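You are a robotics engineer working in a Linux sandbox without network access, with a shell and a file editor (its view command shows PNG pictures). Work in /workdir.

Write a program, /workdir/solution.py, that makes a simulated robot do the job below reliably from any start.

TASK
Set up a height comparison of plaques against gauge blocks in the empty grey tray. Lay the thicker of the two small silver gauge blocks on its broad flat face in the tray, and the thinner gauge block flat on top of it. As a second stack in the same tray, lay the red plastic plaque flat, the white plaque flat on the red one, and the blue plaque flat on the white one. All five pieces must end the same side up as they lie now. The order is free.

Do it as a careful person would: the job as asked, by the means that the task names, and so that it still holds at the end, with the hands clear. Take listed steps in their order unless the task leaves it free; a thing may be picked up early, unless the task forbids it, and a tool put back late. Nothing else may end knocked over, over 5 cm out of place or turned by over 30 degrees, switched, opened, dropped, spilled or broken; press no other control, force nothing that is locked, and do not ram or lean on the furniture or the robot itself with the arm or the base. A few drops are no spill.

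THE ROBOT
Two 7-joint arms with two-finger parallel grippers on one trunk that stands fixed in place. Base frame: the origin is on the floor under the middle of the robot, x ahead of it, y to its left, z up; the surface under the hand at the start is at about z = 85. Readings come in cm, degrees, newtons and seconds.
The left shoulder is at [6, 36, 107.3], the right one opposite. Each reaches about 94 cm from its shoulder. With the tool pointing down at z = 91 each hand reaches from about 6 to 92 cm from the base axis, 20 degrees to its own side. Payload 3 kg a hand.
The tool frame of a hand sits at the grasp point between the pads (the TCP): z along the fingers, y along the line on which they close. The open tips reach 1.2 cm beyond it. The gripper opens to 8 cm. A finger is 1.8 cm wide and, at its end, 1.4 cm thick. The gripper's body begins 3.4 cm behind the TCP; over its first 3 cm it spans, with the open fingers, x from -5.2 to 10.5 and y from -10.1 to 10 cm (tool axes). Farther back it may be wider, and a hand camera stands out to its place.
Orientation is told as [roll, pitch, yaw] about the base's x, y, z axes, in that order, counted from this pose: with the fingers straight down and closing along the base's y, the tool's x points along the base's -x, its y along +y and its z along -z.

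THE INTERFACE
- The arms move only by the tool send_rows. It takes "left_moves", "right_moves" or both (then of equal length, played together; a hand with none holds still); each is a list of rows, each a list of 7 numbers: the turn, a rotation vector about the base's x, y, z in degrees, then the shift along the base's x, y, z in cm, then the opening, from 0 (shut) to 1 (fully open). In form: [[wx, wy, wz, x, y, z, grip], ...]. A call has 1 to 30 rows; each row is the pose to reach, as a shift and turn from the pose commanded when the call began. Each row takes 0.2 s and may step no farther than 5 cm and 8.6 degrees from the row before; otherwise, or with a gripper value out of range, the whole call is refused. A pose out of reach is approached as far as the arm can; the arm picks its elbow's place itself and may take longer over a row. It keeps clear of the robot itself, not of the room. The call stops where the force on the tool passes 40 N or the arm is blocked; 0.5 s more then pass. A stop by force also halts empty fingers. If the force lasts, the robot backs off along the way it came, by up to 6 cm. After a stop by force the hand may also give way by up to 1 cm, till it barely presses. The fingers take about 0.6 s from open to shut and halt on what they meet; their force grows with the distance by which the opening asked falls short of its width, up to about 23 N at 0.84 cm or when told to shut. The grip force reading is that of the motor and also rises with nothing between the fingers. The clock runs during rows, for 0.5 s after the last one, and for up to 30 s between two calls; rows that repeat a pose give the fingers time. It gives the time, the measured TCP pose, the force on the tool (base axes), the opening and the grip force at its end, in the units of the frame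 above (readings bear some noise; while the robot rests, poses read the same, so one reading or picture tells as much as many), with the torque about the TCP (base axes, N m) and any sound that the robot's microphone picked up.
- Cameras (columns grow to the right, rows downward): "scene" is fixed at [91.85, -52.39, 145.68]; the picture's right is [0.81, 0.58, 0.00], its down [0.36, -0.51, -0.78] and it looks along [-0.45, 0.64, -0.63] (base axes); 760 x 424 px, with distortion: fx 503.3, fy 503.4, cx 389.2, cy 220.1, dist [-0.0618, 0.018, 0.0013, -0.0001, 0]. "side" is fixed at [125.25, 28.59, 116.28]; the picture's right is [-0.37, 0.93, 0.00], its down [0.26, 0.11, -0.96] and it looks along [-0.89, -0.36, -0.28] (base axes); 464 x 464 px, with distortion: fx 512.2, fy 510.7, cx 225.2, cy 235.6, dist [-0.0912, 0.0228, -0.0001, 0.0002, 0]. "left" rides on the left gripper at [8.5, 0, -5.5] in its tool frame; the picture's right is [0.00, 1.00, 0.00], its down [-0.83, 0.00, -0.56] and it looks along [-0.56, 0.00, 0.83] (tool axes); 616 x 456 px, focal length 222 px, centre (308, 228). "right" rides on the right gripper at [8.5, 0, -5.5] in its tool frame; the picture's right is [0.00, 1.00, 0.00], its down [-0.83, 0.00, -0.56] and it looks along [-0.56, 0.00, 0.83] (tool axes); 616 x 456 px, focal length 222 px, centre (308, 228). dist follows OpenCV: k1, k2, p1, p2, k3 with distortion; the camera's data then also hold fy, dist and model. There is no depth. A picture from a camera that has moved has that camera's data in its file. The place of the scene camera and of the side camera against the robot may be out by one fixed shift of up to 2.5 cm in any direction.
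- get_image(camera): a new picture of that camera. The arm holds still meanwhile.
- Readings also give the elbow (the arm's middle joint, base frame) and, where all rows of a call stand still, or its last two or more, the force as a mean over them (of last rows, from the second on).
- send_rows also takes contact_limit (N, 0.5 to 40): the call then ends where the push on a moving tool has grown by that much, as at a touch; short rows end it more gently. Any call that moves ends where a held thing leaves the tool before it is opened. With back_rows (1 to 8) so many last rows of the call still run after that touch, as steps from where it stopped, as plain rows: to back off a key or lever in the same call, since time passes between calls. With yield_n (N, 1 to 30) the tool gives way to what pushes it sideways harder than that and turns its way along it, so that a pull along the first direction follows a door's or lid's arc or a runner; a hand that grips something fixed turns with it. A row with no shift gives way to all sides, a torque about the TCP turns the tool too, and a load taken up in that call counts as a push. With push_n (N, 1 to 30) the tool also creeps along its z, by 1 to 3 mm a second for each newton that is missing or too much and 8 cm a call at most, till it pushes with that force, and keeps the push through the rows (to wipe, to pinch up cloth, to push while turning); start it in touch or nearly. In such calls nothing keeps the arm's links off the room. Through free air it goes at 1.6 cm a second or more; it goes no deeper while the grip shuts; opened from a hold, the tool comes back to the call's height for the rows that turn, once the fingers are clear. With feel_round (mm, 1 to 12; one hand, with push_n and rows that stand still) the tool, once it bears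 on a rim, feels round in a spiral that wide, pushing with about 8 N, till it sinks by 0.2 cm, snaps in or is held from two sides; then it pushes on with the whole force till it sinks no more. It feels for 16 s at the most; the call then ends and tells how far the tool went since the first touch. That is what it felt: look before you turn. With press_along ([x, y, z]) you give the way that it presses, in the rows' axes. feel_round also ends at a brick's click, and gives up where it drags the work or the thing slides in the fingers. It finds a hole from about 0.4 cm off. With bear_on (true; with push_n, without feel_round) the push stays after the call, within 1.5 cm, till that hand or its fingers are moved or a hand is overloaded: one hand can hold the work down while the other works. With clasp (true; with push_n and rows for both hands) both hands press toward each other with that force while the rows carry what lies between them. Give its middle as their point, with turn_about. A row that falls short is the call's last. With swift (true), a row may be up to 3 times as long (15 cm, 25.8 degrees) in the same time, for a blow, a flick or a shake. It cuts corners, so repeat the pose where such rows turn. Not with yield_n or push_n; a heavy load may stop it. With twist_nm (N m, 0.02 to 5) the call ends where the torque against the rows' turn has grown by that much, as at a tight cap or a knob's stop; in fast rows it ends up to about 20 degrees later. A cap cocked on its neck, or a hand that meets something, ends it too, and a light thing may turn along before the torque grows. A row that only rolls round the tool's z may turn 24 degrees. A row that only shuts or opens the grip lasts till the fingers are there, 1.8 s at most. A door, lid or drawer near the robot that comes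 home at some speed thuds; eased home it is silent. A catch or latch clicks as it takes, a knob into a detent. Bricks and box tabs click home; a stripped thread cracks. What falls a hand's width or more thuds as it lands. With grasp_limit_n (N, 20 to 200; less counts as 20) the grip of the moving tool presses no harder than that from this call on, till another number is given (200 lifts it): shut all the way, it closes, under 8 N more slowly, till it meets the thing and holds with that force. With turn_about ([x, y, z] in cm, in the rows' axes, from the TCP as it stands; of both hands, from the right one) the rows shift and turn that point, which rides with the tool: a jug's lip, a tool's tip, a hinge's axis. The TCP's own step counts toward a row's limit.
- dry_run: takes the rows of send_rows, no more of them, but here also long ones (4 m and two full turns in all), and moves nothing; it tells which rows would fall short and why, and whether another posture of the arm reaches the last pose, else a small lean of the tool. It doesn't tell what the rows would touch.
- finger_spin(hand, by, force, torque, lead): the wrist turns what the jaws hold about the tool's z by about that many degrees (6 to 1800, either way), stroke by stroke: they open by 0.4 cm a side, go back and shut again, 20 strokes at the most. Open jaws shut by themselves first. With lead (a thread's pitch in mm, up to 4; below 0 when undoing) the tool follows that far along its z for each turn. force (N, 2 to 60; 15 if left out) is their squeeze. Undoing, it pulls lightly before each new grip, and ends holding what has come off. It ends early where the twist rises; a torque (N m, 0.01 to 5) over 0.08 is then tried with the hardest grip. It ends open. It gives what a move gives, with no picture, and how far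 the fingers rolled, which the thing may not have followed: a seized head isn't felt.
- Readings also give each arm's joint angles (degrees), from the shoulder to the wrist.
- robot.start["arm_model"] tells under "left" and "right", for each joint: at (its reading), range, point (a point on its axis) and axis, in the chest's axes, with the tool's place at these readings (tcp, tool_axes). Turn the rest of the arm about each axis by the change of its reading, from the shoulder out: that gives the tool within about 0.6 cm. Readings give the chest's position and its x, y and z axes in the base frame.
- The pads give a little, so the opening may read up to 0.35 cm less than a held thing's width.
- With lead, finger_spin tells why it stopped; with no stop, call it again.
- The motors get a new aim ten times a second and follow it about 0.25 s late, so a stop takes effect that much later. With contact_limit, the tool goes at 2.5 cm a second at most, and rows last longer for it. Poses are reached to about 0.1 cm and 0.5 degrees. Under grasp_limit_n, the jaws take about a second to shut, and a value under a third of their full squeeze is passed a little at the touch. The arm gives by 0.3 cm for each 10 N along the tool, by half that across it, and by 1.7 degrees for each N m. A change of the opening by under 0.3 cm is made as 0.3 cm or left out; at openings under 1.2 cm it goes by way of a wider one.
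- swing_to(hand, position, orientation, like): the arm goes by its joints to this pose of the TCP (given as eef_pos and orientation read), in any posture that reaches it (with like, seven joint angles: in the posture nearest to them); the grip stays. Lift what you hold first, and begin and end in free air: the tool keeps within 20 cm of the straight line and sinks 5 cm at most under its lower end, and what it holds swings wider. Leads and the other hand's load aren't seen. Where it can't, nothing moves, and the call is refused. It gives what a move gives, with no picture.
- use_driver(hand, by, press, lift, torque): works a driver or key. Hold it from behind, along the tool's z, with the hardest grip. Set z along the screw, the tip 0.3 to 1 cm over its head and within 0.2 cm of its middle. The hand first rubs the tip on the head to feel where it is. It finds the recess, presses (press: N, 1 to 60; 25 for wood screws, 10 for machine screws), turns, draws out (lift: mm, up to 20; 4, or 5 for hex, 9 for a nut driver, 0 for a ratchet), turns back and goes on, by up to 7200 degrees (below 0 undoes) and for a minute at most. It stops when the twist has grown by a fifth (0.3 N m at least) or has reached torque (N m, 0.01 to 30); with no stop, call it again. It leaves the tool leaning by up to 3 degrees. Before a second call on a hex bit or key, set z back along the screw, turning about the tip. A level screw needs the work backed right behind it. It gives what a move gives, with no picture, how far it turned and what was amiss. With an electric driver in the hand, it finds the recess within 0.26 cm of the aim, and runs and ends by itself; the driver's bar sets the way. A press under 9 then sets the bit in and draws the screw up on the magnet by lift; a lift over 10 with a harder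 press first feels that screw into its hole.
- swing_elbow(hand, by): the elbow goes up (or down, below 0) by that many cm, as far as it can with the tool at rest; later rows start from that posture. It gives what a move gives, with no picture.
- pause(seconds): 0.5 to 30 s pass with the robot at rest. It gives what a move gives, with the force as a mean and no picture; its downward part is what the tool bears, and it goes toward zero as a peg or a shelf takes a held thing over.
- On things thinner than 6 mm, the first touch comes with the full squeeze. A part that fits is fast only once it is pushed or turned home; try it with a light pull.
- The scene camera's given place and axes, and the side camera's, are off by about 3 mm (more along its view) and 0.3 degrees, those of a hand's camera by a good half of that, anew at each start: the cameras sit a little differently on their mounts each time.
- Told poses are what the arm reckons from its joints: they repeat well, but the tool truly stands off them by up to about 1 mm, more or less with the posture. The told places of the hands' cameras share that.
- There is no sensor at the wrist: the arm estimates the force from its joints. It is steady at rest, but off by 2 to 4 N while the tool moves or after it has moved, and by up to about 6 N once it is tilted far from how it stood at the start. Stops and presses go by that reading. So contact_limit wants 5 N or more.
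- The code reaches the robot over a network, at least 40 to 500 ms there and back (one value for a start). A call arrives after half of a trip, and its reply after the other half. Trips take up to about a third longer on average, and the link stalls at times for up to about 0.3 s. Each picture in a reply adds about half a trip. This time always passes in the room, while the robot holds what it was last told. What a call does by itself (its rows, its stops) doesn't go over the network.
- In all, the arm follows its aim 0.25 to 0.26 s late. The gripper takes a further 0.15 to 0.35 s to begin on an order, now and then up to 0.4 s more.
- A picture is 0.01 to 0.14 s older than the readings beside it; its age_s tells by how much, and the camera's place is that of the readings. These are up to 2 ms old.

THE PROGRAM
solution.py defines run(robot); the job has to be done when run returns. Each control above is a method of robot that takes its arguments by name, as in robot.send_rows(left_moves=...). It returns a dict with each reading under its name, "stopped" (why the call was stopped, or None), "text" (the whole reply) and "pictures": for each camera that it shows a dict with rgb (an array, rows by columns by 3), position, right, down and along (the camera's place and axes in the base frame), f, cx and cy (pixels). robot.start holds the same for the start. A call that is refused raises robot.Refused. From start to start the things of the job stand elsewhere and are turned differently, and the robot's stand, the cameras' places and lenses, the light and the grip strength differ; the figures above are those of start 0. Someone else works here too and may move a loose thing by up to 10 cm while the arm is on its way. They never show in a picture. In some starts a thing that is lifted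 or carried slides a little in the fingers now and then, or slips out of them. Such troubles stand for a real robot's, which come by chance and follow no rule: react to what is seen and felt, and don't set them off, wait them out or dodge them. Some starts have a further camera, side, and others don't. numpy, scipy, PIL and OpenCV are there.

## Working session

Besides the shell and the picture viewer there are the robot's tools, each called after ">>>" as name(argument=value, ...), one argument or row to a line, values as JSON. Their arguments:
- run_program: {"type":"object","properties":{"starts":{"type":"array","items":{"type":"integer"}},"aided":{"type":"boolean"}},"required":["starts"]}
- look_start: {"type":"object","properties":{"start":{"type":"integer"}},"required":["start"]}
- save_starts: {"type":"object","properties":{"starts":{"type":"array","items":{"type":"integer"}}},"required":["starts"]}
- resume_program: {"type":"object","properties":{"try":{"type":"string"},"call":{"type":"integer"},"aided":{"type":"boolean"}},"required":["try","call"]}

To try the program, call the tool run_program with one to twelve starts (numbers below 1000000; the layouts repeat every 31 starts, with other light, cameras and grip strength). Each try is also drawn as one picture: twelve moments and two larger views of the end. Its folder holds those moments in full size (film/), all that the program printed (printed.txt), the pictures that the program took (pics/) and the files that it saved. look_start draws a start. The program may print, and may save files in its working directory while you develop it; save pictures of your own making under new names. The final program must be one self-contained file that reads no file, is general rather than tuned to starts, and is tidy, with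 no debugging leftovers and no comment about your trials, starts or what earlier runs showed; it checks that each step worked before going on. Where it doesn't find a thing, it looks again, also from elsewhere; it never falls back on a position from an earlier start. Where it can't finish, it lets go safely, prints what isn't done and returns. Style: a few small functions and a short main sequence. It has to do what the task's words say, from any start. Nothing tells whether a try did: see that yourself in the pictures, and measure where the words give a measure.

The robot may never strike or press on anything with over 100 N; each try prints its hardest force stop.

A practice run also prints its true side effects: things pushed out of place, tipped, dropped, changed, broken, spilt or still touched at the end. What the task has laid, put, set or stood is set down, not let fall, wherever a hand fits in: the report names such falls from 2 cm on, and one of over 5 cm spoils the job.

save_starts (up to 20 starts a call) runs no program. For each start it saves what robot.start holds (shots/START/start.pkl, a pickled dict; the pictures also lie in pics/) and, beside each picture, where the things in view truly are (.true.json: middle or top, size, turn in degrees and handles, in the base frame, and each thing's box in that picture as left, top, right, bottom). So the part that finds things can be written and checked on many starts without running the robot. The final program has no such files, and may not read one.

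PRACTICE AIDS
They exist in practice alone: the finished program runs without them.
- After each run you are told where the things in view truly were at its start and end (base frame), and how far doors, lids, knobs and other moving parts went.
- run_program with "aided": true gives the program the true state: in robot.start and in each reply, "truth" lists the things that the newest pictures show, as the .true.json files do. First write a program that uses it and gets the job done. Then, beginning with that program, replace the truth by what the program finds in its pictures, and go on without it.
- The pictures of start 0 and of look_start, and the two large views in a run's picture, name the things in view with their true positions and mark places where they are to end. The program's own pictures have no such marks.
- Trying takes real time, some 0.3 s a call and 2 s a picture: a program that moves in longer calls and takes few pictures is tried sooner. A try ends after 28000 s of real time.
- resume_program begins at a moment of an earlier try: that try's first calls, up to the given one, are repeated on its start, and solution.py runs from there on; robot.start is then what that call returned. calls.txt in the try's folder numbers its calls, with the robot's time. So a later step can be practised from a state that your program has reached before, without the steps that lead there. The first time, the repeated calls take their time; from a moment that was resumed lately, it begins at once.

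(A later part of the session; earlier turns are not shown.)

```bash
cd /workdir/dev; cat -n prog.py | sed -n 1,360p
```

```text
     1	"""Stack the plaques and the gauge blocks in the grey tray, using the hand cameras and touch.
     2	
     3	Lengths are in cm and angles in degrees, in the base frame unless said otherwise.
     4	"""
     5	from dataclasses import dataclass, replace
     6	from itertools import product
     7	
     8	import cv2
     9	import numpy as np
    10	from scipy.spatial import KDTree
    11	from scipy.spatial.transform import Rotation
    12	
    13	BENCH = 85.0
    14	FLOOR = BENCH + 0.4                 # the tray's floor
    15	PLAQUE = (7.0, 4.5, 0.5)
    16	SIZES = {"tray": (22.0, 16.0, 2.2), "red": PLAQUE, "white": PLAQUE, "blue": PLAQUE,
    17	         "thick": (3.5, 2.0, 1.0), "thin": (3.5, 2.0, 0.5)}
    18	BASES = {"red": "tray", "white": "red", "blue": "white", "thick": "tray", "thin": "thick"}
    19	UPPERS = {base: name for name, base in BASES.items() if base != "tray"}
    20	
    21	TIP = 1.27                          # from the TCP to the fingertips
    22	CARRY = BENCH + 4.5 + TIP           # clears the trays and the switches
    23	LOW = BENCH + 2.9 + TIP             # just clears the tray's rim
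    24	HIGH = BENCH + 18                   # for looking and for moving about with an empty hand
    25	MAX_STRETCH = 71.4                  # from shoulder to wrist
    26	MAX_MOVES = 30
    27	AREA = np.array([[33.0, -45.0], [98.0, 42.0]])
    28	MIDDLE = np.array([56.0, 2.0])      # within easy reach of both arms
    29	# Where a hand stops to look: x, distance to its own side, z, yaw.
    30	TOUR = np.array([[71, 19, HIGH, -45], [68, 4, HIGH, 45], [55, 22, HIGH, 10], [46, 11, HIGH, 0]])
    31	TOURS = (TOUR, TOUR + [-7, 10, 3, -15], TOUR + [-6, -7, -3, 15])
    32	CORNERS = np.array([[1, -1], [1, 1], [-1, 1], [-1, -1]])
    33	RANDOM = np.random.default_rng(0)
    34	
    35	
    36	# Geometry
    37	
    38	def heading(yaw):
    39	    return np.array([np.cos(np.radians(yaw)), np.sin(np.radians(yaw))])
    40	
    41	
    42	def axes(yaw):
    43	    return np.array([heading(yaw), heading(yaw + 90)])
    44	
    45	
    46	def wrap(angle, period=180):
    47	    return (angle + period / 2) % period - period / 2
    48	
    49	
    50	def apart(first, second):
    51	    return np.linalg.norm(first.xy - second.xy)
    52	
    53	
    54	def lifted(xy, z):
    55	    return np.concatenate([xy, np.broadcast_to(z, xy.shape[:-1])[..., None]], -1)
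    56	
    57	
    58	def grid(low, high, step):
    59	    return np.moveaxis(np.mgrid[low[0]:high[0]:step, low[1]:high[1]:step], 0, -1)
    60	
    61	
    62	def along_sides(corners, shares):
    63	    """Points at these shares of each side of a quadrilateral."""
    64	    return corners[..., None, :] + shares[:, None] * (np.roll(corners, -1, -2) - corners)[..., None, :]
    65	
    66	
    67	@dataclass
    68	class Box:
    69	    """A cuboid by its size, the middle of its top face, the direction of its length and its tilt."""
    70	    size: tuple
    71	    xy: np.ndarray
    72	    top: float
    73	    yaw: float
    74	    pitch: float = 0.0
    75	    roll: float = 0.0
    76	
    77	    def pose(self):
    78	        return np.array([*self.xy, self.top, self.yaw, self.pitch, self.roll])
    79	
    80	    def rotation(self):
    81	        return Rotation.from_euler("ZYX", self.pose()[3:], degrees=True)
    82	
    83	    def tilt(self):
    84	        return np.hypot(self.pitch, self.roll)
    85	
    86	    def flat(self):
    87	        return self.tilt() < 11
    88	
    89	    def both_ways(self):
    90	        return self, replace(self, yaw=self.yaw + 180)
    91	
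    92	    def border(self):
    93	        return self.xy + along_sides(CORNERS * self.size[:2] / 2, np.arange(0, 1, 0.25)) @ axes(self.yaw)
    94	
    95	    def distance(self, places):
    96	        """How far these places lie from the footprint; negative inside it."""
    97	        out = abs((places[..., :2] - self.xy) @ axes(self.yaw).T) - np.array(self.size[:2]) / 2
    98	        return np.linalg.norm(np.maximum(out, 0), axis=-1) + np.minimum(out.max(-1), 0)
    99	
   100	
   101	# Seeing
   102	
   103	class View:
   104	    """A picture from a hand camera, with a mask of the parts that the hand does not hide."""
   105	
   106	    def __init__(self, picture, hand_parts):
   107	        self.rgb = picture["rgb"].astype(np.float32)
   108	        self.eye = np.array(picture["position"], float)
   109	        self.axes = np.array([picture["right"], picture["down"], picture["along"]], float)
   110	        self.f, self.centre = picture["f"], np.array([picture["cx"], picture["cy"]]) - 0.5
   111	        self.edge_width = 0.13 * self.f / (self.eye[2] - BENCH)
   112	        self.shade = cv2.GaussianBlur(np.log(self.rgb + 30), (0, 0), 0.65 * self.edge_width)
   113	        self.clear = np.pad(np.ones(np.array(self.rgb.shape[:2]) - 8, np.float32), 4)
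   114	        for part in hand_parts:
   115	            cv2.fillConvexPoly(self.clear, cv2.convexHull(self.pixels(part)).astype(np.int32), 0)
   116	
   117	    def pixels(self, points):
   118	        seen = (points - self.eye) @ self.axes.T
   119	        return (seen[..., :2] / np.maximum(seen[..., 2:], 0.2) * self.f + self.centre).astype(np.float32)
   120	
   121	    def shows(self, points):
   122	        return (np.linalg.norm(points - self.eye, axis=-1) < 45) & (sample(self.clear, self.pixels(points)) > 0.99)
   123	
   124	    def colours(self, points):
   125	        return np.where(self.shows(points)[..., None], sample(self.rgb, self.pixels(points)), np.nan)
   126	
   127	
   128	def sample(image, pixels):
   129	    rows = pixels.reshape(len(pixels), -1, 2).astype(np.float32)
   130	    return cv2.remap(image, rows, None, cv2.INTER_LINEAR).reshape(pixels.shape[:-1] + image.shape[2:])
   131	
   132	
   133	def edge_field(views, top, cell):
   134	    """The edges on the plane z = top, averaged over the views: complex numbers at twice their normal's angle."""
   135	    fine = int(np.ceil(cell / 0.2))
   136	    points = lifted(grid(*AREA, cell / fine) - (cell - cell / fine) / 2, top)
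   137	    total, count = 0, 0.1
   138	    for view in views:
   139	        shade, clear = (cv2.resize(image, None, fx=1 / fine, fy=1 / fine, interpolation=cv2.INTER_AREA)
   140	                        for image in (sample(view.shade, view.pixels(points)), np.float32(view.shows(points))))
   141	        clear = cv2.erode(clear, None) > 0.99
   142	        slope = (((cv2.Sobel(shade, -1, 0, 1) + 1j * cv2.Sobel(shade, -1, 1, 0)) / 4) ** 2).sum(2)
   143	        total, count = total + clear * slope / (abs(slope) + 0.15 ** 2), count + clear
   144	    return total / count
   145	
   146	
   147	def outlines(views, size, top):
   148	    """Scores and rough boxes where an outline of this size shows at this height."""
   149	    cell = size[1] / 12
   150	    field = edge_field(views, top, cell)
   151	    rows, columns = field.shape
   152	    local = along_sides(CORNERS * size[:2] / 2 / cell, np.linspace(0.12, 0.88, 7))
   153	    best, best_yaw = np.zeros(field.shape, np.float32), np.zeros(field.shape)
   154	    for yaw in range(0, 180, 5):
   155	        lengthwise = np.pad((field * np.exp(-2j * np.radians(yaw))).real.astype(np.float32), 16)
   156	        sides = [sign * sum(lengthwise[i:i + rows, j:j + columns] for i, j in side) / len(side)
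   157	                 for sign, side in zip((1, -1, 1, -1), np.round(16 + local @ axes(yaw)).astype(int))]
   158	        score = (sum(sides) + 2 * np.minimum.reduce(sides)) / 6
   159	        best_yaw[score > best] = yaw
   160	        best = np.maximum(best, score)
   161	    peaks = np.argwhere((best == cv2.dilate(best, np.ones((9, 9)))) & (best > 0.17))
   162	    return [(best[i, j], Box(size, AREA[0] + cell * np.array([i, j]), top, best_yaw[i, j])) for i, j in peaks]
   163	
   164	
   165	def edges(view, box, poses):
   166	    """Pixels along the box's edges and a short step across each, as [pose, top or bottom, side, place]."""
   167	    local = np.stack([lifted(CORNERS * box.size[:2] / 2, z) for z in (0, -box.size[2])])
   168	    turns = Rotation.from_euler("ZYX", poses[:, 3:], degrees=True).as_matrix()
   169	    corners = view.pixels(local @ turns.transpose(0, 2, 1)[:, None] + poses[:, None, None, :3])
   170	    pixels = along_sides(corners, np.linspace(0.08, 0.92, 12, dtype=np.float32))
   171	    normals = (pixels[..., -1:, ::-1] - pixels[..., :1, ::-1]) * np.float32([1, -1])
   172	    return pixels, view.edge_width * normals / (np.linalg.norm(normals, axis=-1, keepdims=True) + 1e-6)
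   173	
   174	
   175	def in_sight(view, box):
   176	    """Which thirds of the box's top and bottom edges show in this view."""
   177	    pixels, _ = edges(view, box, box.pose()[None])
   178	    shown = (sample(view.clear, pixels) > 0.99).reshape(2, 4, 3, 4).all(-1)
   179	    eye = box.rotation().inv().apply(view.eye - box.pose()[:3])
   180	    shown[1] &= (np.r_[eye[:2], -eye[:2]] > np.tile(box.size[:2], 2) / 2 + 0.2 * eye[2])[:, None]
   181	    return shown & (np.linalg.norm(eye) < 45)
   182	
   183	
   184	def contrast(view, pixels, steps):
   185	    """The change of shade over these steps, for each third of an edge."""
   186	    change = sample(view.shade, pixels + steps) - sample(view.shade, pixels - steps)
   187	    return np.linalg.norm(change.reshape(-1, 2, 4, 3, 4, 3).mean(4), axis=-1)
   188	
   189	
   190	def fit(views, box, rise=0.0, tilt=0.0):
   191	    """The box shifted and turned onto the edges in the views; it may also rise and tilt by about so much."""
   192	    spread = np.array([0.35, 0.35, rise, 25 / box.size[0] + tilt / 3, tilt, tilt])
   193	    poses = box.pose() + spread * RANDOM.normal(size=(300, 6))
   194	    seen = [(view, shown) for view in views if (shown := in_sight(view, box)).any()]
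   195	    for width in np.geomspace(2.0, 1.0, 10):
   196	        score = np.zeros(len(poses))
   197	        for view, shown in seen:
   198	            pixels, steps = edges(view, box, poses)
   199	            score += (np.log1p(contrast(view, pixels, width * steps) / 0.1) * shown).sum((1, 2, 3))
   200	        best = poses[np.argsort(-score)[:25]]
   201	        pose = best.mean(0)
   202	        poses = pose + RANDOM.normal(size=(200, 25)) @ (best - pose) / 4
   203	    return Box(box.size, pose[:2], *pose[2:])
   204	
   205	
   206	def support(views, box):
   207	    """How well sharp edges run along all sides of the box, from 0 to 1."""
   208	    found, count = np.zeros(4), np.zeros(4)
   209	    for view in views:
   210	        (pixels, steps), shown = edges(view, box, box.pose()[None]), in_sight(view, box)
   211	        across, along = contrast(view, pixels, steps), contrast(view, pixels, steps[..., ::-1] * [1, -1])
   212	        beside = np.minimum(*(contrast(view, pixels + way * steps, steps) for way in (-2.5, 2.5)))
   213	        sharp = across ** 2 / (across ** 2 + 4 * along ** 2 + 4 * beside ** 2 + 0.05 ** 2)
   214	        found += (sharp[0] * shown).max(0).sum(1)
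   215	        count += shown.any(0).sum(1)
   216	    sides = found / (count + 1)
   217	    return (sides.mean() + sides.min()) / 2
   218	
   219	
   220	def looks_like(name, views, box):
   221	    """Whether the box's top face is plain, lighter than the bench and of this thing's colour."""
   222	    local = grid((-0.3, -0.3), (0.31, 0.31), 0.15).reshape(-1, 2) * box.size[:2]
   223	    points = box.rotation().apply(lifted(local, 0)) + box.pose()[:3]
   224	    colours = np.array([view.colours(points) for view in views])
   225	    sightings = np.isfinite(colours[..., 0]).sum(0)
   226	    if sightings.min() < 1 or sightings.mean() < 2:
   227	        return False
   228	    face = np.nanmedian(colours, 0)
   229	    red, _, blue = np.median(face, 0)
   230	    hue = "red" if red > 1.5 * blue else "blue" if blue > 1.5 * red else None
   231	    return hue == (name if name in ("red", "blue") else None) and np.percentile(face.max(1), 25) > 70
   232	
   233	
   234	def stack(name):
   235	    """The piece and those that belong under it."""
   236	    return [] if name == "tray" else [name, *stack(BASES[name])]
   237	
   238	
   239	def level(name):
   240	    """The height of the piece's top face in the finished stack."""
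   241	    return FLOOR + sum(SIZES[member][2] for member in stack(name))
   242	
   243	
   244	class Scene:
   245	    """Where the things are believed to be, and what else stands on the bench."""
   246	
   247	    def __init__(self):
   248	        self.things, self.missing, self.clutter = {}, set(SIZES), None
   249	
   250	    def update(self, views):
   251	        """Find everything anew, from the top of each stack down; a covered piece keeps its place."""
   252	        blocks_known, self.missing = {"thick", "thin"} <= set(self.things), set()
   253	        rough = outlines(views, SIZES["tray"], BENCH + SIZES["tray"][2])
   254	        for size, top in product((PLAQUE, SIZES["thin"]), BENCH + np.arange(0.5, 3.0, 0.7)):
   255	            rough += outlines(views, size, top)
   256	        for name in ("tray", *reversed(BASES)):
   257	            if not self.covered(name):
   258	                if box := self.find(name, views, rough):
   259	                    self.things[name] = box
   260	                else:
   261	                    self.missing.add(name)
   262	        if not self.missing & {"tray", "thick", "thin"} and self.blocks_mixed_up(margin=0.25 * blocks_known):
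   263	            self.swap_blocks()
   264	        self.clutter = self.find_clutter(views)
   265	
   266	    def find_clutter(self, views):
   267	        """The places, away from the known things, that are lighter than the bench from every side."""
   268	        places = lifted(grid(*AREA, 0.5), BENCH + 1)
   269	        darkest = np.fmin.reduce([view.colours(places).mean(-1) for view in views])
   270	        unexplained = np.all([box.distance(places) > 1.0 for box in self.things.values()], 0)
   271	        return KDTree(places[(darkest > 2.5 * np.nanmedian(darkest)) & unexplained][:, :2])
   272	
   273	    def find(self, name, views, rough):
   274	        """The box that best fits this thing's outline, colour and last known place, or None."""
   275	        size, seeds = SIZES[name], []
   276	        rough = sorted(((score - self.doubt(name, box), box) for score, box in rough if box.size[0] == size[0]),
   277	                       key=lambda pair: -pair[0])
   278	        for _, box in rough[:80]:
   279	            if len(seeds) < 5 and all(apart(box, seed) > 1 for seed in seeds) and looks_like(name, views, box):
   280	                seeds.append(box)
   281	        seeds += [self.things[name]] if name in self.things else []
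   282	        scored = self.ranked_fits(name, views, seeds)
   283	        scored += self.ranked_fits(name, views, [box for _, box in scored[:1]])
   284	        score, box = max(scored, key=lambda pair: pair[0], default=(0, None))
   285	        return box if score > 0.33 else None
   286	
   287	    def ranked_fits(self, name, views, seeds):
   288	        """Fit these rough boxes, lying flat and tilted; returns scores and boxes, the best first."""
   289	        def score(box):
   290	            unmoved = max(0, 1 - apart(box, self.things[name]) ** 2) if faint else 0
   291	            return support(views, box) * (1 + 0.35 * unmoved) - self.doubt(name, box)
   292	
   293	        # The silver block hardly shows against the tray's floor, so its last place there counts for more.
   294	        faint = name == "thick" and name in self.things and self.inset(self.things[name]) > 0
   295	        size = SIZES["thin" if name == "thick" else name]   # one model for both blocks, so that their heights compare
   296	        boxes = [fit(views, Box(size, seed.xy, seed.top, seed.yaw), 0 if name == "tray" else 0.5) for seed in seeds]
   297	        boxes += [fit(views, replace(seed, size=size), 0.5, 12) for seed in seeds if name != "tray"]
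   298	        boxes += [fit(views, self.settled(name))] if faint else []
   299	        scored = [(score(box), replace(box, size=SIZES[name])) for box in boxes if looks_like(name, views, box)]
   300	        return sorted(scored, key=lambda pair: -pair[0])
   301	
   302	    def doubt(self, name, box):
   303	        """What speaks against this box being the named thing: tilt, distance, lying too low, or the other block."""
   304	        doubt = 0.004 * box.tilt() + (0.015 * min(apart(box, self.things[name]), 15) if name in self.things else 0)
   305	        if name != "tray" and self.inset(box) > 0:
   306	            doubt += 0.5 * max(0, FLOOR + SIZES[name][2] - 0.15 - box.top)
   307	        other = self.things.get({"thick": "thin", "thin": "thick"}.get(name))
   308	        if other and apart(box, other) < 1.2:
   309	            stacked = name == "thin" and self.inset(other) > 0
   310	            doubt += 2 * max(0, other.top + 0.25 - box.top) if stacked else 1
   311	        return doubt
   312	
   313	    def covered(self, name):
   314	        piece, upper = self.things.get(name), self.things.get(UPPERS.get(name))
   315	        return bool(piece and upper and upper.distance(piece.xy) < 0 and upper.top > piece.top - 0.1)
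   316	
   317	    def blocks_mixed_up(self, margin):
   318	        """Whether both blocks lie on the bench and the one taken for the thin one is higher by over the margin."""
   319	        thick, thin = self.things["thick"], self.things["thin"]
   320	        on_bench = all(block.flat() and self.inset(block) < -4 for block in (thick, thin))
   321	        return on_bench and thick.top + margin < thin.top < BENCH + 1.5
   322	
   323	    def swap_blocks(self):
   324	        thick, thin = self.things["thick"], self.things["thin"]
   325	        self.things.update(thick=replace(thin, size=thick.size), thin=replace(thick, size=thin.size))
   326	
   327	    def bed(self, name):
   328	        """The height of the bench, the tray's floor or the pieces under this piece's middle."""
   329	        piece = self.things[name]
   330	        under = [box for other, box in self.things.items() if other != "tray" and box.top < piece.top]
   331	        return ((FLOOR if self.things["tray"].distance(piece.xy) < 0 else BENCH)
   332	                + sum(box.size[2] for box in under if box.distance(piece.xy) < 0))
   333	
   334	    def lies_level(self, name):
   335	        piece = self.things[name]
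   336	        return piece.flat() and piece.top - piece.size[2] < self.bed(name) + 0.7
   337	
   338	    def settled(self, name):
   339	        """The piece; if it lies level, at the exact height that follows from what it lies on."""
   340	        piece = self.things[name]
   341	        return Box(piece.size, piece.xy, self.bed(name) + piece.size[2], piece.yaw) if self.lies_level(name) else piece
   342	
   343	    def inset(self, box):
   344	        """How far inside the tray's outer edge the whole box lies."""
   345	        return -self.things["tray"].distance(box.border()).max() if "tray" in self.things else -np.inf
   346	
   347	    def gap(self, places, ignore):
   348	        """The least distance from these places to the clutter and the pieces, but for the ignored ones."""
   349	        others = [box.distance(places).min() for name, box in self.things.items() if name not in ("tray", *ignore)]
   350	        return min([np.min(self.clutter.query(places)[0]), *others])
   351	
   352	    def room(self, places, ignore):
   353	        """The same, and to the tray's wall; negative if they lie on both sides of it."""
   354	        outside = self.things["tray"].distance(places) + 0.2
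   355	        return min(self.gap(places, ignore), max(outside.min(), -outside.max()) - 0.5)
   356	
   357	    def in_place(self, name):
   358	        """Whether the piece lies flat and square on its finished base, or free of the walls and the other stack."""
   359	        if self.missing & {"tray", name} or not self.lies_level(name):
   360	            return False
```

```bash
cd /workdir/dev; cat -n prog.py | sed -n 360,720p
```

```text
   360	            return False
   361	        piece, base = self.things[name], self.things.get(BASES[name])
   362	        if BASES[name] != "tray":
   363	            return (self.in_place(BASES[name]) and self.covered(BASES[name])
   364	                    and apart(piece, base) < 0.5 and abs(wrap(piece.yaw - base.yaw)) < 10)
   365	        plaques = [box for box in self.things.values() if box.size == PLAQUE]
   366	        free = piece.size == PLAQUE or all(box.distance(piece.border()).min() > 1 for box in plaques)
   367	        return free and self.inset(piece) > 1.5
   368	
   369	    def next_piece(self):
   370	        """The topmost piece that lies askew or wrongly in the tray, or else the first one that is not in place."""
   371	        undone = [name for name in BASES if not self.in_place(name)]
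   372	        strays = [name for name in undone if name not in self.missing and not self.covered(name)
   373	                  and (self.inset(self.things[name]) > -2 or not self.lies_level(name))]
   374	        return max(strays, key=lambda name: self.things[name].top, default=undone[0] if undone else None)
   375	
   376	
   377	# Moving
   378	
   379	@dataclass
   380	class Pose:
   381	    """A TCP pose: fingers down and turned by yaw, their tips leaning forward by lean."""
   382	    xy: np.ndarray
   383	    z: float
   384	    yaw: float = 0.0
   385	    lean: float = 0.0
   386	
   387	    def position(self):
   388	        return np.array([*self.xy, self.z])
   389	
   390	    def rotation(self):
   391	        return Rotation.from_euler("yz", [-self.lean, self.yaw], degrees=True)
   392	
   393	
   394	class Arm:
   395	    def __init__(self, robot, side):
   396	        self.robot, self.side, self.readings, self.opening = robot, side, robot.start, 8.0
   397	        self.outward = 1 if side == "left" else -1
   398	        self.shoulder = np.add(robot.start["chest position"], robot.start["arm_model"][side]["point"][0])
   399	
   400	    def read(self, name):
   401	        return np.array(self.readings[f"{self.side}_{name}"])
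   402	
   403	    def rotation(self):
   404	        return Rotation.from_euler("xyz", self.read("orientation"), degrees=True)
   405	
   406	    def pose(self):
   407	        position, (_, pitch, yaw) = self.read("eef_pos"), self.read("orientation")
   408	        return Pose(position[:2], position[2], yaw, -pitch)
   409	
   410	    def holding(self):
   411	        return self.opening == 0 and self.read("gripper_width") > 1
   412	
   413	    def bearing(self, pose):
   414	        return np.degrees(np.arctan2(pose.xy[1] - self.shoulder[1], pose.xy[0] - self.shoulder[0]))
   415	
   416	    def twist(self, pose):
   417	        return abs(wrap(pose.yaw - self.bearing(pose), 360))
   418	
   419	    def effort(self, pose):
   420	        """A cost that grows toward the end of the arm's reach and is infinite beyond it or the wrist's range."""
   421	        lean = np.radians(pose.lean)
   422	        down = np.array([*np.sin(lean) * heading(pose.yaw), -np.cos(lean)])
   423	        flange = pose.position() - 20.7 * down - self.shoulder
   424	        along = flange @ down
   425	        stretch = np.hypot(np.sqrt(flange @ flange - along ** 2) - 8.8, along)
   426	        if stretch > MAX_STRETCH or self.twist(pose) > 108:
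   427	            return np.inf
   428	        return max(0, stretch - 68) ** 2 / 4
   429	
   430	    def raised(self, pose):
   431	        """The pose lifted clear of the bench and drawn in a little, to stay within reach."""
   432	        return replace(pose, xy=pose.xy - 3 * heading(self.bearing(pose)), z=max(pose.z, HIGH))
   433	
   434	    def send(self, poses, **options):
   435	        """Play these poses as rows; True if nothing stopped them."""
   436	        back, here = self.rotation().inv(), self.read("eef_pos")
   437	        rows = [np.r_[(pose.rotation() * back).as_rotvec(degrees=True), pose.position() - here, self.opening / 8]
   438	                for pose in poses]
   439	        self.readings = self.robot.send_rows(**{f"{self.side}_moves": np.array(rows).tolist()}, **options)
   440	        return not self.readings["stopped"]
   441	
   442	    def move(self, goal, step=4.5, **options):
   443	        """Go straight to the goal, turning the wrist the way that it can; True on arrival."""
   444	        bearing = self.bearing(goal)
   445	        ends = np.array([[*pose.position(), bearing + wrap(pose.yaw - bearing, 360), pose.lean]
   446	                         for pose in (self.pose(), goal)])
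   447	        way = ends[1] - ends[0]
   448	        count = int(max(np.linalg.norm(way[:3]) / step, np.linalg.norm(way[3:]) / 7.5)) + 1
   449	        poses = [Pose(row[:2], *row[2:]) for row in np.linspace(*ends, count + 1)[1:]]
   450	        return (all(self.send(poses[first:first + 30], **options) for first in range(0, count, 30))
   451	                and apart(self.pose(), goal) < 0.5)
   452	
   453	    def approach(self, goal):
   454	        """Come down over the goal from above, stopping at any touch; True on arrival."""
   455	        above = replace(goal, z=CARRY)
   456	        self.move(self.raised(above))
   457	        return self.move(above, 0.5, contact_limit=10)
   458	
   459	    def lower(self, goal, beyond=1.2):
   460	        """Sink on the goal and beyond it till something touches; returns how far above the goal that was."""
   461	        for _ in range(4):      # the force reading is rough: a touch above the goal has to repeat
   462	            start = self.pose().z
   463	            slow = min(start, goal.z + 0.6)
   464	            heights = np.r_[np.arange(start, slow, -0.5), np.linspace(slow, goal.z - beyond, 13)]
   465	            self.send([replace(goal, z=z) for z in heights[1:30]], contact_limit=6)
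   466	            if not ("force" in str(self.readings["stopped"]) and goal.z + 0.2 < self.pose().z < start - 0.15):
   467	                break
   468	        return self.pose().z - goal.z
   469	
   470	    def carry(self, goal, via=()):
   471	        """Lift, move over the goal and lower; returns how far above it the touch was, or inf short of it."""
   472	        height = LOW if via else CARRY
   473	        arrived = (self.move(replace(self.pose(), z=height), 1.5)
   474	                   and all(self.move(replace(pose, z=height), 2.5) for pose in (*via, goal)))
   475	        return self.lower(goal) if arrived else np.inf
   476	
   477	    def shut(self):
   478	        """Close the fingers; returns the width at which they halt."""
   479	        self.opening = 0
   480	        self.readings = self.robot.send_rows(**{f"{self.side}_moves": [[0] * 7]})
   481	        return self.read("gripper_width")
   482	
   483	    def let_go(self, resting=True):
   484	        """Open the fingers a little and rise; a piece that does not rest yet is set down first."""
   485	        if self.holding() and not resting:
   486	            self.lower(replace(self.pose(), z=BENCH + TIP))
   487	        if self.holding():
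   488	            self.opening = min(8, self.read("gripper_width") + 1.1)
   489	            self.send([replace(self.pose(), z=self.pose().z + 0.12)] * 4)
   490	        if self.pose().z < CARRY - 0.5:
   491	            self.move(replace(self.pose(), z=CARRY), 1.5)
   492	
   493	    def park(self):
   494	        """Rise, open the hand and draw it back, out of the other arm's way and with the elbow up."""
   495	        home, self.opening = Pose(np.array([36, 35 * self.outward]), BENCH + 27), 8.0
   496	        if self.pose().z < HIGH - 1:
   497	            self.move(self.raised(self.pose()))
   498	        if apart(self.pose(), home) > 1:
   499	            self.move(home)
   500	            self.readings = self.robot.swing_elbow(hand=self.side, by=20)
   501	
   502	    def look(self):
   503	        picture = self.robot.get_image(camera=self.side)["pictures"][self.side]
   504	        profile = np.array([[-0.3, -1.6], [1.8, -1.6], [3.1, 2.4], [3.1, 4.0], [-0.3, 4.0]])
   505	        finger = np.array([[x, self.read("gripper_width") / 2 + y, z] for x in (-1.3, 1.3) for y, z in profile])
   506	        body = np.array(list(product((-3, 3), (-11, 11), (3.6, 7))))
   507	        parts = finger, finger * [1, -1, 1], body
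   508	        return View(picture, [self.rotation().apply(part) + self.read("eef_pos") for part in parts])
   509	
   510	
   511	# Planning
   512	
   513	@dataclass
   514	class Grip:
   515	    """How a piece is held: the hand's turn against it, how far its middle lies ahead, and the hand's lean."""
   516	    turn: float
   517	    ahead: float
   518	    lean: float
   519	
   520	    def span(self, piece):
   521	        return piece.size[0] if self.turn % 180 else piece.size[1]
   522	
   523	    def pose(self, piece):
   524	        """The hand's pose with its fingertips level with the piece's underside."""
   525	        yaw, lean = piece.yaw + self.turn, np.radians(self.lean)
   526	        return Pose(piece.xy - (self.ahead + TIP * np.sin(lean)) * heading(yaw),
   527	                    piece.top - piece.size[2] + TIP * np.cos(lean) + 0.9 * np.sin(lean), yaw, self.lean)
   528	
   529	    def fingers(self, piece):
   530	        """Points on the two fingertips as they stand against the piece."""
   531	        local = [[x - self.ahead, side * (self.span(piece) / 2 + y)]
   532	                 for x, y, side in product((-0.9, 0.9), (0.7, 1.4), (-1, 1))]
   533	        return piece.xy + local @ axes(piece.yaw + self.turn)
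   534	
   535	
   536	def grips(piece):
   537	    """The ways to hold a piece, each with a cost: best across its middle, upright and closing on the level."""
   538	    for turn, share, lean in product((0, 90, 180, 270), (0, 0.15, -0.15, 0.28, -0.28), (0, 7, 14)):
   539	        length, slope = (piece.size[1], piece.pitch) if turn % 180 else (piece.size[0], piece.roll)
   540	        cost = 1.5 * (turn % 180 > 0) + 10 * share ** 2 + 0.4 * lean + 0.01 * slope ** 2
   541	        yield cost, Grip(turn, share * length, lean)
   542	
   543	
   544	def final_places(scene, name):
   545	    """Where this piece may end: on its base, or anywhere in the tray that leaves room for the fingers."""
   546	    size, base = SIZES[name], scene.things.get(BASES[name])
   547	    if BASES[name] != "tray":
   548	        return [Box(size, base.xy, level(name), base.yaw)] if scene.in_place(BASES[name]) else []
   549	    half, margins = np.array(base.size[:2]) / 2, np.array(size[:2]) / 2 + [3.0, 3.3]
   550	    places = [Box(size, base.xy + shares * play @ axes(base.yaw), level(name), base.yaw + turn)
   551	              for shares in product((-1, -0.5, 0, 0.5, 1), (-1, 0, 1))
   552	              for turn, play in ((0, half - margins), (90, half - margins[::-1]))]
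   553	    return [place for place in places if scene.gap(place.border(), [name]) > 2]
   554	
   555	
   556	def free_place(scene, name):
   557	    """A clear spot on the bench where a piece can be laid flat and either hand can take it up again."""
   558	    def merit(xy):
   559	        return min(scene.gap(xy, [name]), scene.things["tray"].distance(xy), 8) - 0.05 * np.linalg.norm(xy - MIDDLE)
   560	
   561	    spot = max(grid(MIDDLE - 12, MIDDLE + 13, 2).reshape(-1, 2), key=merit)
   562	    return Box(SIZES[name], spot, BENCH + SIZES[name][2], 0)
   563	
   564	
   565	def crossing(scene, name, place):
   566	    """Where a block passes the tray's near wall, low and lengthwise, so that a fall there would not turn it over."""
   567	    tray, piece = scene.things["tray"], scene.things[name]
   568	    yaw = wrap(tray.yaw, 90)
   569	    here, there = np.array([piece.xy, place.xy]) @ heading(yaw) - (tray.border() @ heading(yaw)).min()
   570	    if piece.size == PLAQUE or here > 0 or scene.inset(place) < 0:
   571	        return []
   572	    stops = (-2.5,) if abs(wrap(place.yaw - yaw)) < 15 else (-2.5, 2.5)
   573	    return [replace(place, xy=place.xy + (beyond - there) * heading(yaw), yaw=yaw) for beyond in stops]
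   574	
   575	
   576	def plan(arms, scene, name, failures):
   577	    """The best arm, grip and place for this piece's next move, or None; failures make it try other ways."""
   578	    def crowding(grip, box, ignore):
   579	        return 8 * max(0, 1.2 - scene.room(grip.fingers(box), ignore)) ** 2
   580	
   581	    piece, spot = scene.settled(name), free_place(scene, name)
   582	    goals = [(9 + 20 * (apart(piece, spot) < 4), replace(spot, yaw=yaw)) for yaw in (0, 90, 180, 270)]
   583	    if scene.lies_level(name):
   584	        for place in final_places(scene, name):
   585	            stops = crossing(scene, name, place)
   586	            lane = np.linspace([place, *stops][-1].xy, place.xy)
   587	            cost = 0.1 * np.linalg.norm(place.xy - MIDDLE) + 3 * (scene.gap(lane, stack(name)) < 1.1)
   588	            goals += [(cost + 2 * (len(stops) > 1), box) for box in place.both_ways()]
   589	    least, best = np.inf, None
   590	    for arm, (cost, grip) in product(arms, grips(piece)):
   591	        cost += arm.effort(grip.pose(piece)) + crowding(grip, piece, [name]) + RANDOM.uniform(0, 2 * failures)
   592	        for extra, goal in goals if cost < least else []:
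   593	            total = cost + extra + arm.effort(replace(grip.pose(goal), z=CARRY)) + crowding(grip, goal, stack(name))
   594	            if total < least:
   595	                least, best = total, (arm, grip, goal)
   596	    return best
   597	
   598	
   599	# Handling
   600	
   601	def survey(arms, scene):
   602	    """Look the bench over with each hand in turn, and again from elsewhere while something is missing."""
   603	    views = []
   604	    for arm in arms:
   605	        arm.park()
   606	    for tour in TOURS:
   607	        for arm in arms:
   608	            for x, outward, z, yaw in tour:
   609	                arm.move(Pose(np.array([x, outward * arm.outward]), z, yaw * arm.outward))
   610	                views.append(arm.look())
   611	            arm.park()
   612	        scene.update(views)
   613	        if not scene.missing:
   614	            return
   615	
   616	
   617	def pick(scene, name, arm, grip, failures):
   618	    """Close the fingers on the piece if a near look still shows it there; True if they hold it."""
   619	    piece = scene.settled(name)
   620	    arm.opening = min(8, grip.span(piece) + np.clip(scene.room(grip.fingers(piece), [name]), 0.7, 1.6))
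   621	    if not arm.approach(grip.pose(piece)):
   622	        return False
   623	    views = [arm.look()]
   624	    seen = fit(views, piece)
   625	    if apart(seen, piece) > 1.0 or support(views, seen) < 0.33 - 0.08 * failures:
   626	        return False
   627	    beyond = 0.4 if not scene.lies_level(name) else 1.2 if scene.bed(name) <= FLOOR else -0.1
   628	    if arm.lower(grip.pose(replace(piece, xy=(piece.xy + seen.xy) / 2)), beyond) > piece.size[2] - 0.2:
   629	        return False
   630	    return abs(arm.shut() - grip.span(piece)) < 0.5
   631	
   632	
   633	def lay(scene, name, arm, grip, goal):
   634	    """Lay the held piece at the goal, or put it back if it touches at the wrong height there; True at the goal."""
   635	    def turning(pose):
   636	        return 2 * arm.twist(pose) + abs(wrap(pose.yaw - grip.pose(goal).yaw, 360))
   637	
   638	    via = [min(map(grip.pose, stop.both_ways()), key=turning) for stop in crossing(scene, name, goal)]
   639	    height = arm.carry(grip.pose(goal), via)
   640	    fits = -0.35 < height < 0.7 if scene.lies_level(name) else height < 2
   641	    place, resting = goal, fits
   642	    if not fits and arm.shut() > 1:
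   643	        place = scene.settled(name)
   644	        resting = arm.carry(grip.pose(place)) < 2
   645	    if not arm.holding():
   646	        print(f"The {name} piece slipped from the fingers.")
   647	    scene.things[name] = replace(place, xy=place.xy + arm.pose().xy - grip.pose(place).xy)
   648	    arm.let_go(resting)
   649	    if name == "thin" and -0.8 < height <= -0.35:       # the lower block is too thin
   650	        scene.swap_blocks()
   651	    return fits
   652	
   653	
   654	def slide_clear(scene, name, arm, grip):
   655	    """Press the shut fingers on a piece that they cannot get round, and slide it toward more room."""
   656	    piece = scene.settled(name)
   657	    shifts = [3 * heading(way) for way in range(0, 360, 45)]
   658	    shift = max(shifts, key=lambda by: scene.room(piece.border() + by, stack(name)))
   659	    pose = grip.pose(replace(piece, xy=piece.xy + shift / 6, top=piece.top + piece.size[2]))
   660	    arm.opening = 0
   661	    if arm.approach(pose) and arm.lower(pose) < 0.7:
   662	        arm.move(replace(arm.pose(), xy=pose.xy + shift), 0.3, push_n=5)
   663	        scene.things[name] = replace(scene.things[name], xy=piece.xy + shift)
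   664	
   665	
   666	def handle(scene, name, arm, grip, goal, failures):
   667	    """Make one attempt at a move, or at making room for it after repeated failures; True if the piece got there."""
   668	    if failures % 3 == 2 and scene.room(grip.fingers(scene.things[name]), [name]) < 0.7:
   669	        slide_clear(scene, name, arm, grip)
   670	        return False
   671	    return pick(scene, name, arm, grip, failures) and lay(scene, name, arm, grip, goal)
   672	
   673	
   674	def build_stacks(arms, scene):
   675	    """Move one piece after the other and look at the result, till all are in place or nothing more can be done."""
   676	    failures = 0
   677	    survey(arms, scene)
   678	    for _ in range(MAX_MOVES):
   679	        name = scene.next_piece()
   680	        if name is None or scene.missing & {"tray", name} or not (move := plan(arms, scene, name, failures)):
   681	            return
   682	        arm, grip, goal = move
   683	        failures = 0 if handle(scene, name, arm, grip, goal, failures) else failures + 1
   684	        arm.let_go()
   685	        survey(arms, scene)
   686	
   687	
   688	def run(robot):
   689	    arms, scene = [Arm(robot, "left"), Arm(robot, "right")], Scene()
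   690	    try:
   691	        build_stacks(arms, scene)
   692	    except robot.Refused as refusal:
   693	        print("The robot refused a call:", refusal)
   694	        for arm in arms:
   695	            arm.let_go(resting=False)
   696	            arm.park()
   697	    undone = [name for name in BASES if not scene.in_place(name)]
   698	    print("Not seen in place: " + ", ".join(undone) if undone else "Both stacks are in place.")
```

```bash
cd /workdir/dev; cat wrap.py; cat brief.sh; cat t11.py; ls ../runs | tail -30
```

```text
# ---------------- development wrapper ----------------
import pickle
DROPS = 0
WHICH, CHANCE, DEEP = ('thick', 'thin'), 1.0, -2.0
np.set_printoptions(precision=2, suppress=True, linewidth=200)
OUT = open('log.txt', 'w', buffering=1)
LOG, TRUTH, STATE = [], [], dict(time=0, count=0, tag='survey', name=None)
def say(*a): print('%6.1f' % STATE['time'], *a, file=OUT)
class Proxy:
    def __init__(self, robot): self.robot, self.start, self.Refused = robot, robot.start, robot.Refused
    def send_rows(self, **k):
        r = self.robot.send_rows(**k); STATE['time'] = r['time']
        side = 'left' if 'left_moves' in k else 'right'
        if 'out of reach' in r['text'] : say('  REACH', side, r[side + '_eef_pos'], [t for t in r['text'].split('\n') if 'out of reach' in t][0][-110:])
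        if r['stopped'] and k.get('contact_limit') != 6: say('  STOP', side, r[side + '_eef_pos'], r[side + '_wrist_force'], r['stopped'][:150])
        return r
    def swing_elbow(self, **k): return self.robot.swing_elbow(**k)
    def get_image(self, camera):
        r = self.robot.get_image(camera=camera); STATE['pic'] = r['pictures'][camera]; STATE['truth'] = r.get('truth', []); TRUTH.extend(STATE['truth'])
        return r
def true_of(name, box):
    kind = 'tested sample tray' if name == 'tray' else 'gauge block' if name in ('thick', 'thin') else 'test plaque'
    c = [t for t in TRUTH[::-1] if t['name'] == kind and (kind != 'gauge block' or (min(t['size']) > .7) == (name == 'thick'))]
    if not c: return ''
    t = min(c, key=lambda t: np.linalg.norm(np.array(t.get('centre', t.get('top')))[:2] - box.xy) + (abs(t['foot_top_z'][1] - box.top) * .3 if 'foot_top_z' in t else 0))
    return '[e%.2f a%.0f z%.1f t%s]' % (np.linalg.norm(np.array(t.get('centre', t.get('top')))[:2] - box.xy), wrap(t['yaw'] - box.yaw), t.get('foot_top_z', [0, 0])[1], t.get('tilt', ''))
_look, _update, _plan, _pick, _lay, _lower, _shut, _support, _run, _move = Arm.look, Scene.update, plan, pick, lay, Arm.lower, Arm.shut, support, run, Arm.move
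def look(self):
    v = _look(self); pic = dict(STATE['pic']); pic['rgb'] = cv2.imencode('.png', pic['rgb'])[1]
    LOG.append(dict(tag=STATE['tag'], name=STATE['name'], side=self.side, pic=pic, truth=STATE['truth'], count=STATE['count'], things={}, belief={k: dict(b.__dict__) for k, b in STATE['scene'].things.items()} if 'scene' in STATE else {},
                    tcp=self.read('eef_pos'), ori=self.read('orientation'), width=self.read('gripper_width')))
    return v
def update(self, views):
    _update(self, views); STATE['scene'] = self; STATE['count'] += 1
    say('SURVEY', STATE['count'], len(views), 'missing', self.missing or '')
    for n, b in self.things.items():
        say('   ', n, b.pose(), 'covered' if self.covered(n) else 's%.2f' % _support(views, b), 'IN' if n != 'tray' and self.in_place(n) else '', true_of(n, b))
    del TRUTH[:]
def plan(arms, scene, name, failures):
    m = _plan(arms, scene, name, failures)
    say('PLAN', name, failures, m and (m[0].side, m[1], m[2].pose(), 'RELAY' if scene.inset(m[2]) < 0 else ''))
    return m
def pick(scene, name, *a):
    STATE.update(tag='near', name=name); r = _pick(scene, name, *a); STATE.update(tag='survey'); say('  pick', r or 'FAILED'); del TRUTH[:]; return r
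def support(views, box):
    s = _support(views, box)
    if len(views) == 1: say('  near s%.2f shift %.2f' % (s, apart(box, STATE['scene'].things[STATE['name']])), true_of(STATE['name'], box))
    return s
def lay(scene, name, arm, grip, goal):
    STATE.update(goal=goal, laying=True, scene=scene); r = _lay(scene, name, arm, grip, goal); STATE['laying'] = False; say('  lay', r or 'FAILED', scene.things[name].pose()); return r
def lower(self, goal, *a):
    r = _lower(self, goal, *a); say('  lower %.2f' % r, a, self.read('wrist_force'), self.pose().xy - goal.xy, (self.readings['stopped'] or '')[:40]); return r
def shut(self):
    r = _shut(self); say('  shut', r, self.read('wrist_force')); return r
def move(self, goal, step=4.5, **k):
    if STATE.get('laying') and STATE['name'] in WHICH and step == 2.5 and STATE.get('drops', {}).get(STATE['name'], 0) < DROPS:
        here, tray, rng = self.pose(), STATE['scene'].things['tray'], STATE['rng']
        us = np.linspace(0, 1, 60); d = np.array([tray.distance(here.xy + u * (goal.xy - here.xy)) for u in us])
        if d[0] > 0 > d[-1] and rng.random() < CHANCE:
            drops = STATE.setdefault('drops', {}); drops[STATE['name']] = drops.get(STATE['name'], 0) + 1
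            u = rng.choice(us[(d < 1.8) & (d > DEEP)])
            _move(self, Pose(here.xy + u * (goal.xy - here.xy), goal.z, here.yaw + u * wrap(goal.yaw - here.yaw, 360), goal.lean), step)
            self.opening = self.read('gripper_width') + 1.0; self.send([self.pose()] * 4); _shut(self)
            say('  DELIBERATE DROP %.1f' % tray.distance(self.pose().xy)); return False
    return _move(self, goal, step, **k)
_slide = slide_clear
def slide_clear(scene, name, arm, grip):
    a = scene.things[name].xy; _slide(scene, name, arm, grip); say('  SLIDE', a, scene.things[name].xy, arm.read('eef_pos'), arm.read('wrist_force'))
Arm.look, Scene.update, Arm.lower, Arm.shut, Arm.move = look, update, lower, shut, move
def run(robot):
    STATE['rng'] = np.random.default_rng(int(abs(robot.start['left_eef_pos'][0]) * 1000))
    try:
        _run(Proxy(robot))
    finally:
        pickle.dump(LOG, open('log.pkl', 'wb'))
#!/bin/bash
for d in "$@"; do echo "== $d"; python3 - "$d" <<'PY'
import sys,re
out=[]
for l in open(sys.argv[1]+'/log.txt'):
    l=l.rstrip()
    m=re.match(r'\s*([\d.]+)\s+(tray|red|white|blue|thick|thin) \[(.*?)\] (covered|s[\d.]+) (IN)? ?(\[e([\d.]+).*\])?',l)
    if m:
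        p=list(map(float,m[3].split())); s=1 if m[4]=='covered' else float(m[4][1:]); e=float(m[7] or 0)
        if s<.45 or e>.5 or abs(p[4])+abs(p[5])>9: out.append('\n      ! %s %s %s %s %s'%(m[2],[round(x,1) for x in p],m[4],m[5] or '',m[6]))
        continue
    l=re.sub(r'\s+',' ',l)
    if 'SURVEY' in l:
        if not l.endswith('8 missing'): out.append('\n'+l)
    elif 'PLAN' in l:
        m=re.search(r"PLAN (\w+) (\d+) \('(\w+)', Grip\(turn=(\d+), ahead=(.*?), lean=(\d+)\).*'(\w*)'",l)
        out.append('\n%s %s f%s %s t%s a%.1f l%s %s:'%(l.split()[0],m[1],m[2],m[3],m[4],float(m[5]),m[6],m[7]) if m else '\n'+l)
    elif 'lower' in l: out.append(' low '+l.split()[2])
    elif 'shut' in l: out.append(' w'+l.split()[2])
    elif 'near' in l: out.append(' near %s/%s'%(l.split()[2],l.split()[4]))
    elif 'True' in l: pass
    elif 'FAILED' in l: out.append(' '+l.split()[1].upper()+'-FAILED')
    elif 'left the tool' in l: out.append(' SLIP')
    else: out.append(' <'+' '.join(l.split()[1:])[:130]+'>')
print(''.join(out).strip())
PY
done
from rec import *
class R: pass
def truth(s):
    th=[]
    for f in sorted(glob.glob(f'../shots/{s}/pics/*.true.json')):
        for t in json.load(open(f))['things']:
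            t=dict(t); t.pop('box',None)
            if t not in th: th.append(t)
    T={}
    for t in th:
        if t['name']=='tested sample tray': T['tray']=Box(SIZES['tray'],np.array(t['top'][:2]),87.2,t['yaw'])
        if t['name']=='gauge block':
            n='thick' if t['size'][2]>.7 else 'thin'; T[n]=Box(SIZES[n],np.array(t['centre'][:2]),85+SIZES[n][2],t['yaw'])
    pl=sorted([t for t in th if t['name']=='test plaque'],key=lambda t:t['centre'][1])
    rest=sorted(pl[1:],key=lambda t:-t['centre'][0])
    for n,t in zip(('red','white','blue'),pl[:1]+rest): T[n]=Box(PLAQUE,np.array(t['centre'][:2]),85.5,t['yaw'])
    return T,th
if __name__=='__main__':
  for s in range(31):
    r=R(); r.start=pickle.load(open(f'../shots/{s}/start.pkl','rb'))
    arms=[Arm(r,'left'),Arm(r,'right')]
    sc=Scene(); sc.things,th=truth(s); sc.missing=set(SIZES)-set(sc.things); sc.clutter=KDTree([[0,0]])
    o=[]; t0=time.time()
    for i in range(14):
        n=sc.next_piece()
        if n is None or n in sc.missing: break
        m=plan(arms,sc,n,0)
        if not m: o.append(n+' NONE'); break
        a,g,gl=m
        o.append('%s:%s%s%s%s%s'%(n,a.side[0],'/len' if g.turn%180 else '','/o%.1f'%g.ahead if g.ahead else '','/l%d'%g.lean if g.lean else '','>RELAY' if sc.inset(gl)<0 else '(%.0f,%.0f)'%tuple(gl.xy) if BASES[n]=='tray' else ''))
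        if n in('thick','thin') and sc.inset(gl)>0:
            C=crossing(sc,n,gl); pts=[sc.things[n].xy]+[c.xy for c in C]+[gl.xy]
            way=np.concatenate([np.linspace(p,q,30) for p,q in zip(pts,pts[1:])]); VV=[min(map(g.pose,c.both_ways()),key=a.twist) for c in C]; ef=[a.effort(replace(p,z=LOW)) for p in VV]
            o.append('[n%d dy%.0f rim%.1f over%.1f ef%.1f]'%(len(C),abs(wrap(VV[-1].yaw-g.pose(gl).yaw,360)) if C else -1,sc.things['tray'].distance(way[:30]).min(),sc.things['blue'].distance(way).min(),max(ef,default=-1)))
        sc.things[n]=gl
    gauge=[t for t in th if t['name']=='thickness gauge']
    print(s,'%.1fs'%(time.time()-t0),sc.missing or '',' '.join(o),'OK' if n is None else 'FAIL')
017_start71
017_start78
017_start82
017_start84
017_start90
017_start92
018_start101
018_start1019
018_start203
018_start305
018_start407
018_start509
018_start611
018_start713
018_start815
018_start917
019_start713
019_start815
020_start2003
020_start2034
020_start2108
020_start2211
020_start2314
020_start2417
020_start2520
020_start2623
020_start2726
020_start2829
020_start2932
020_start3035
```

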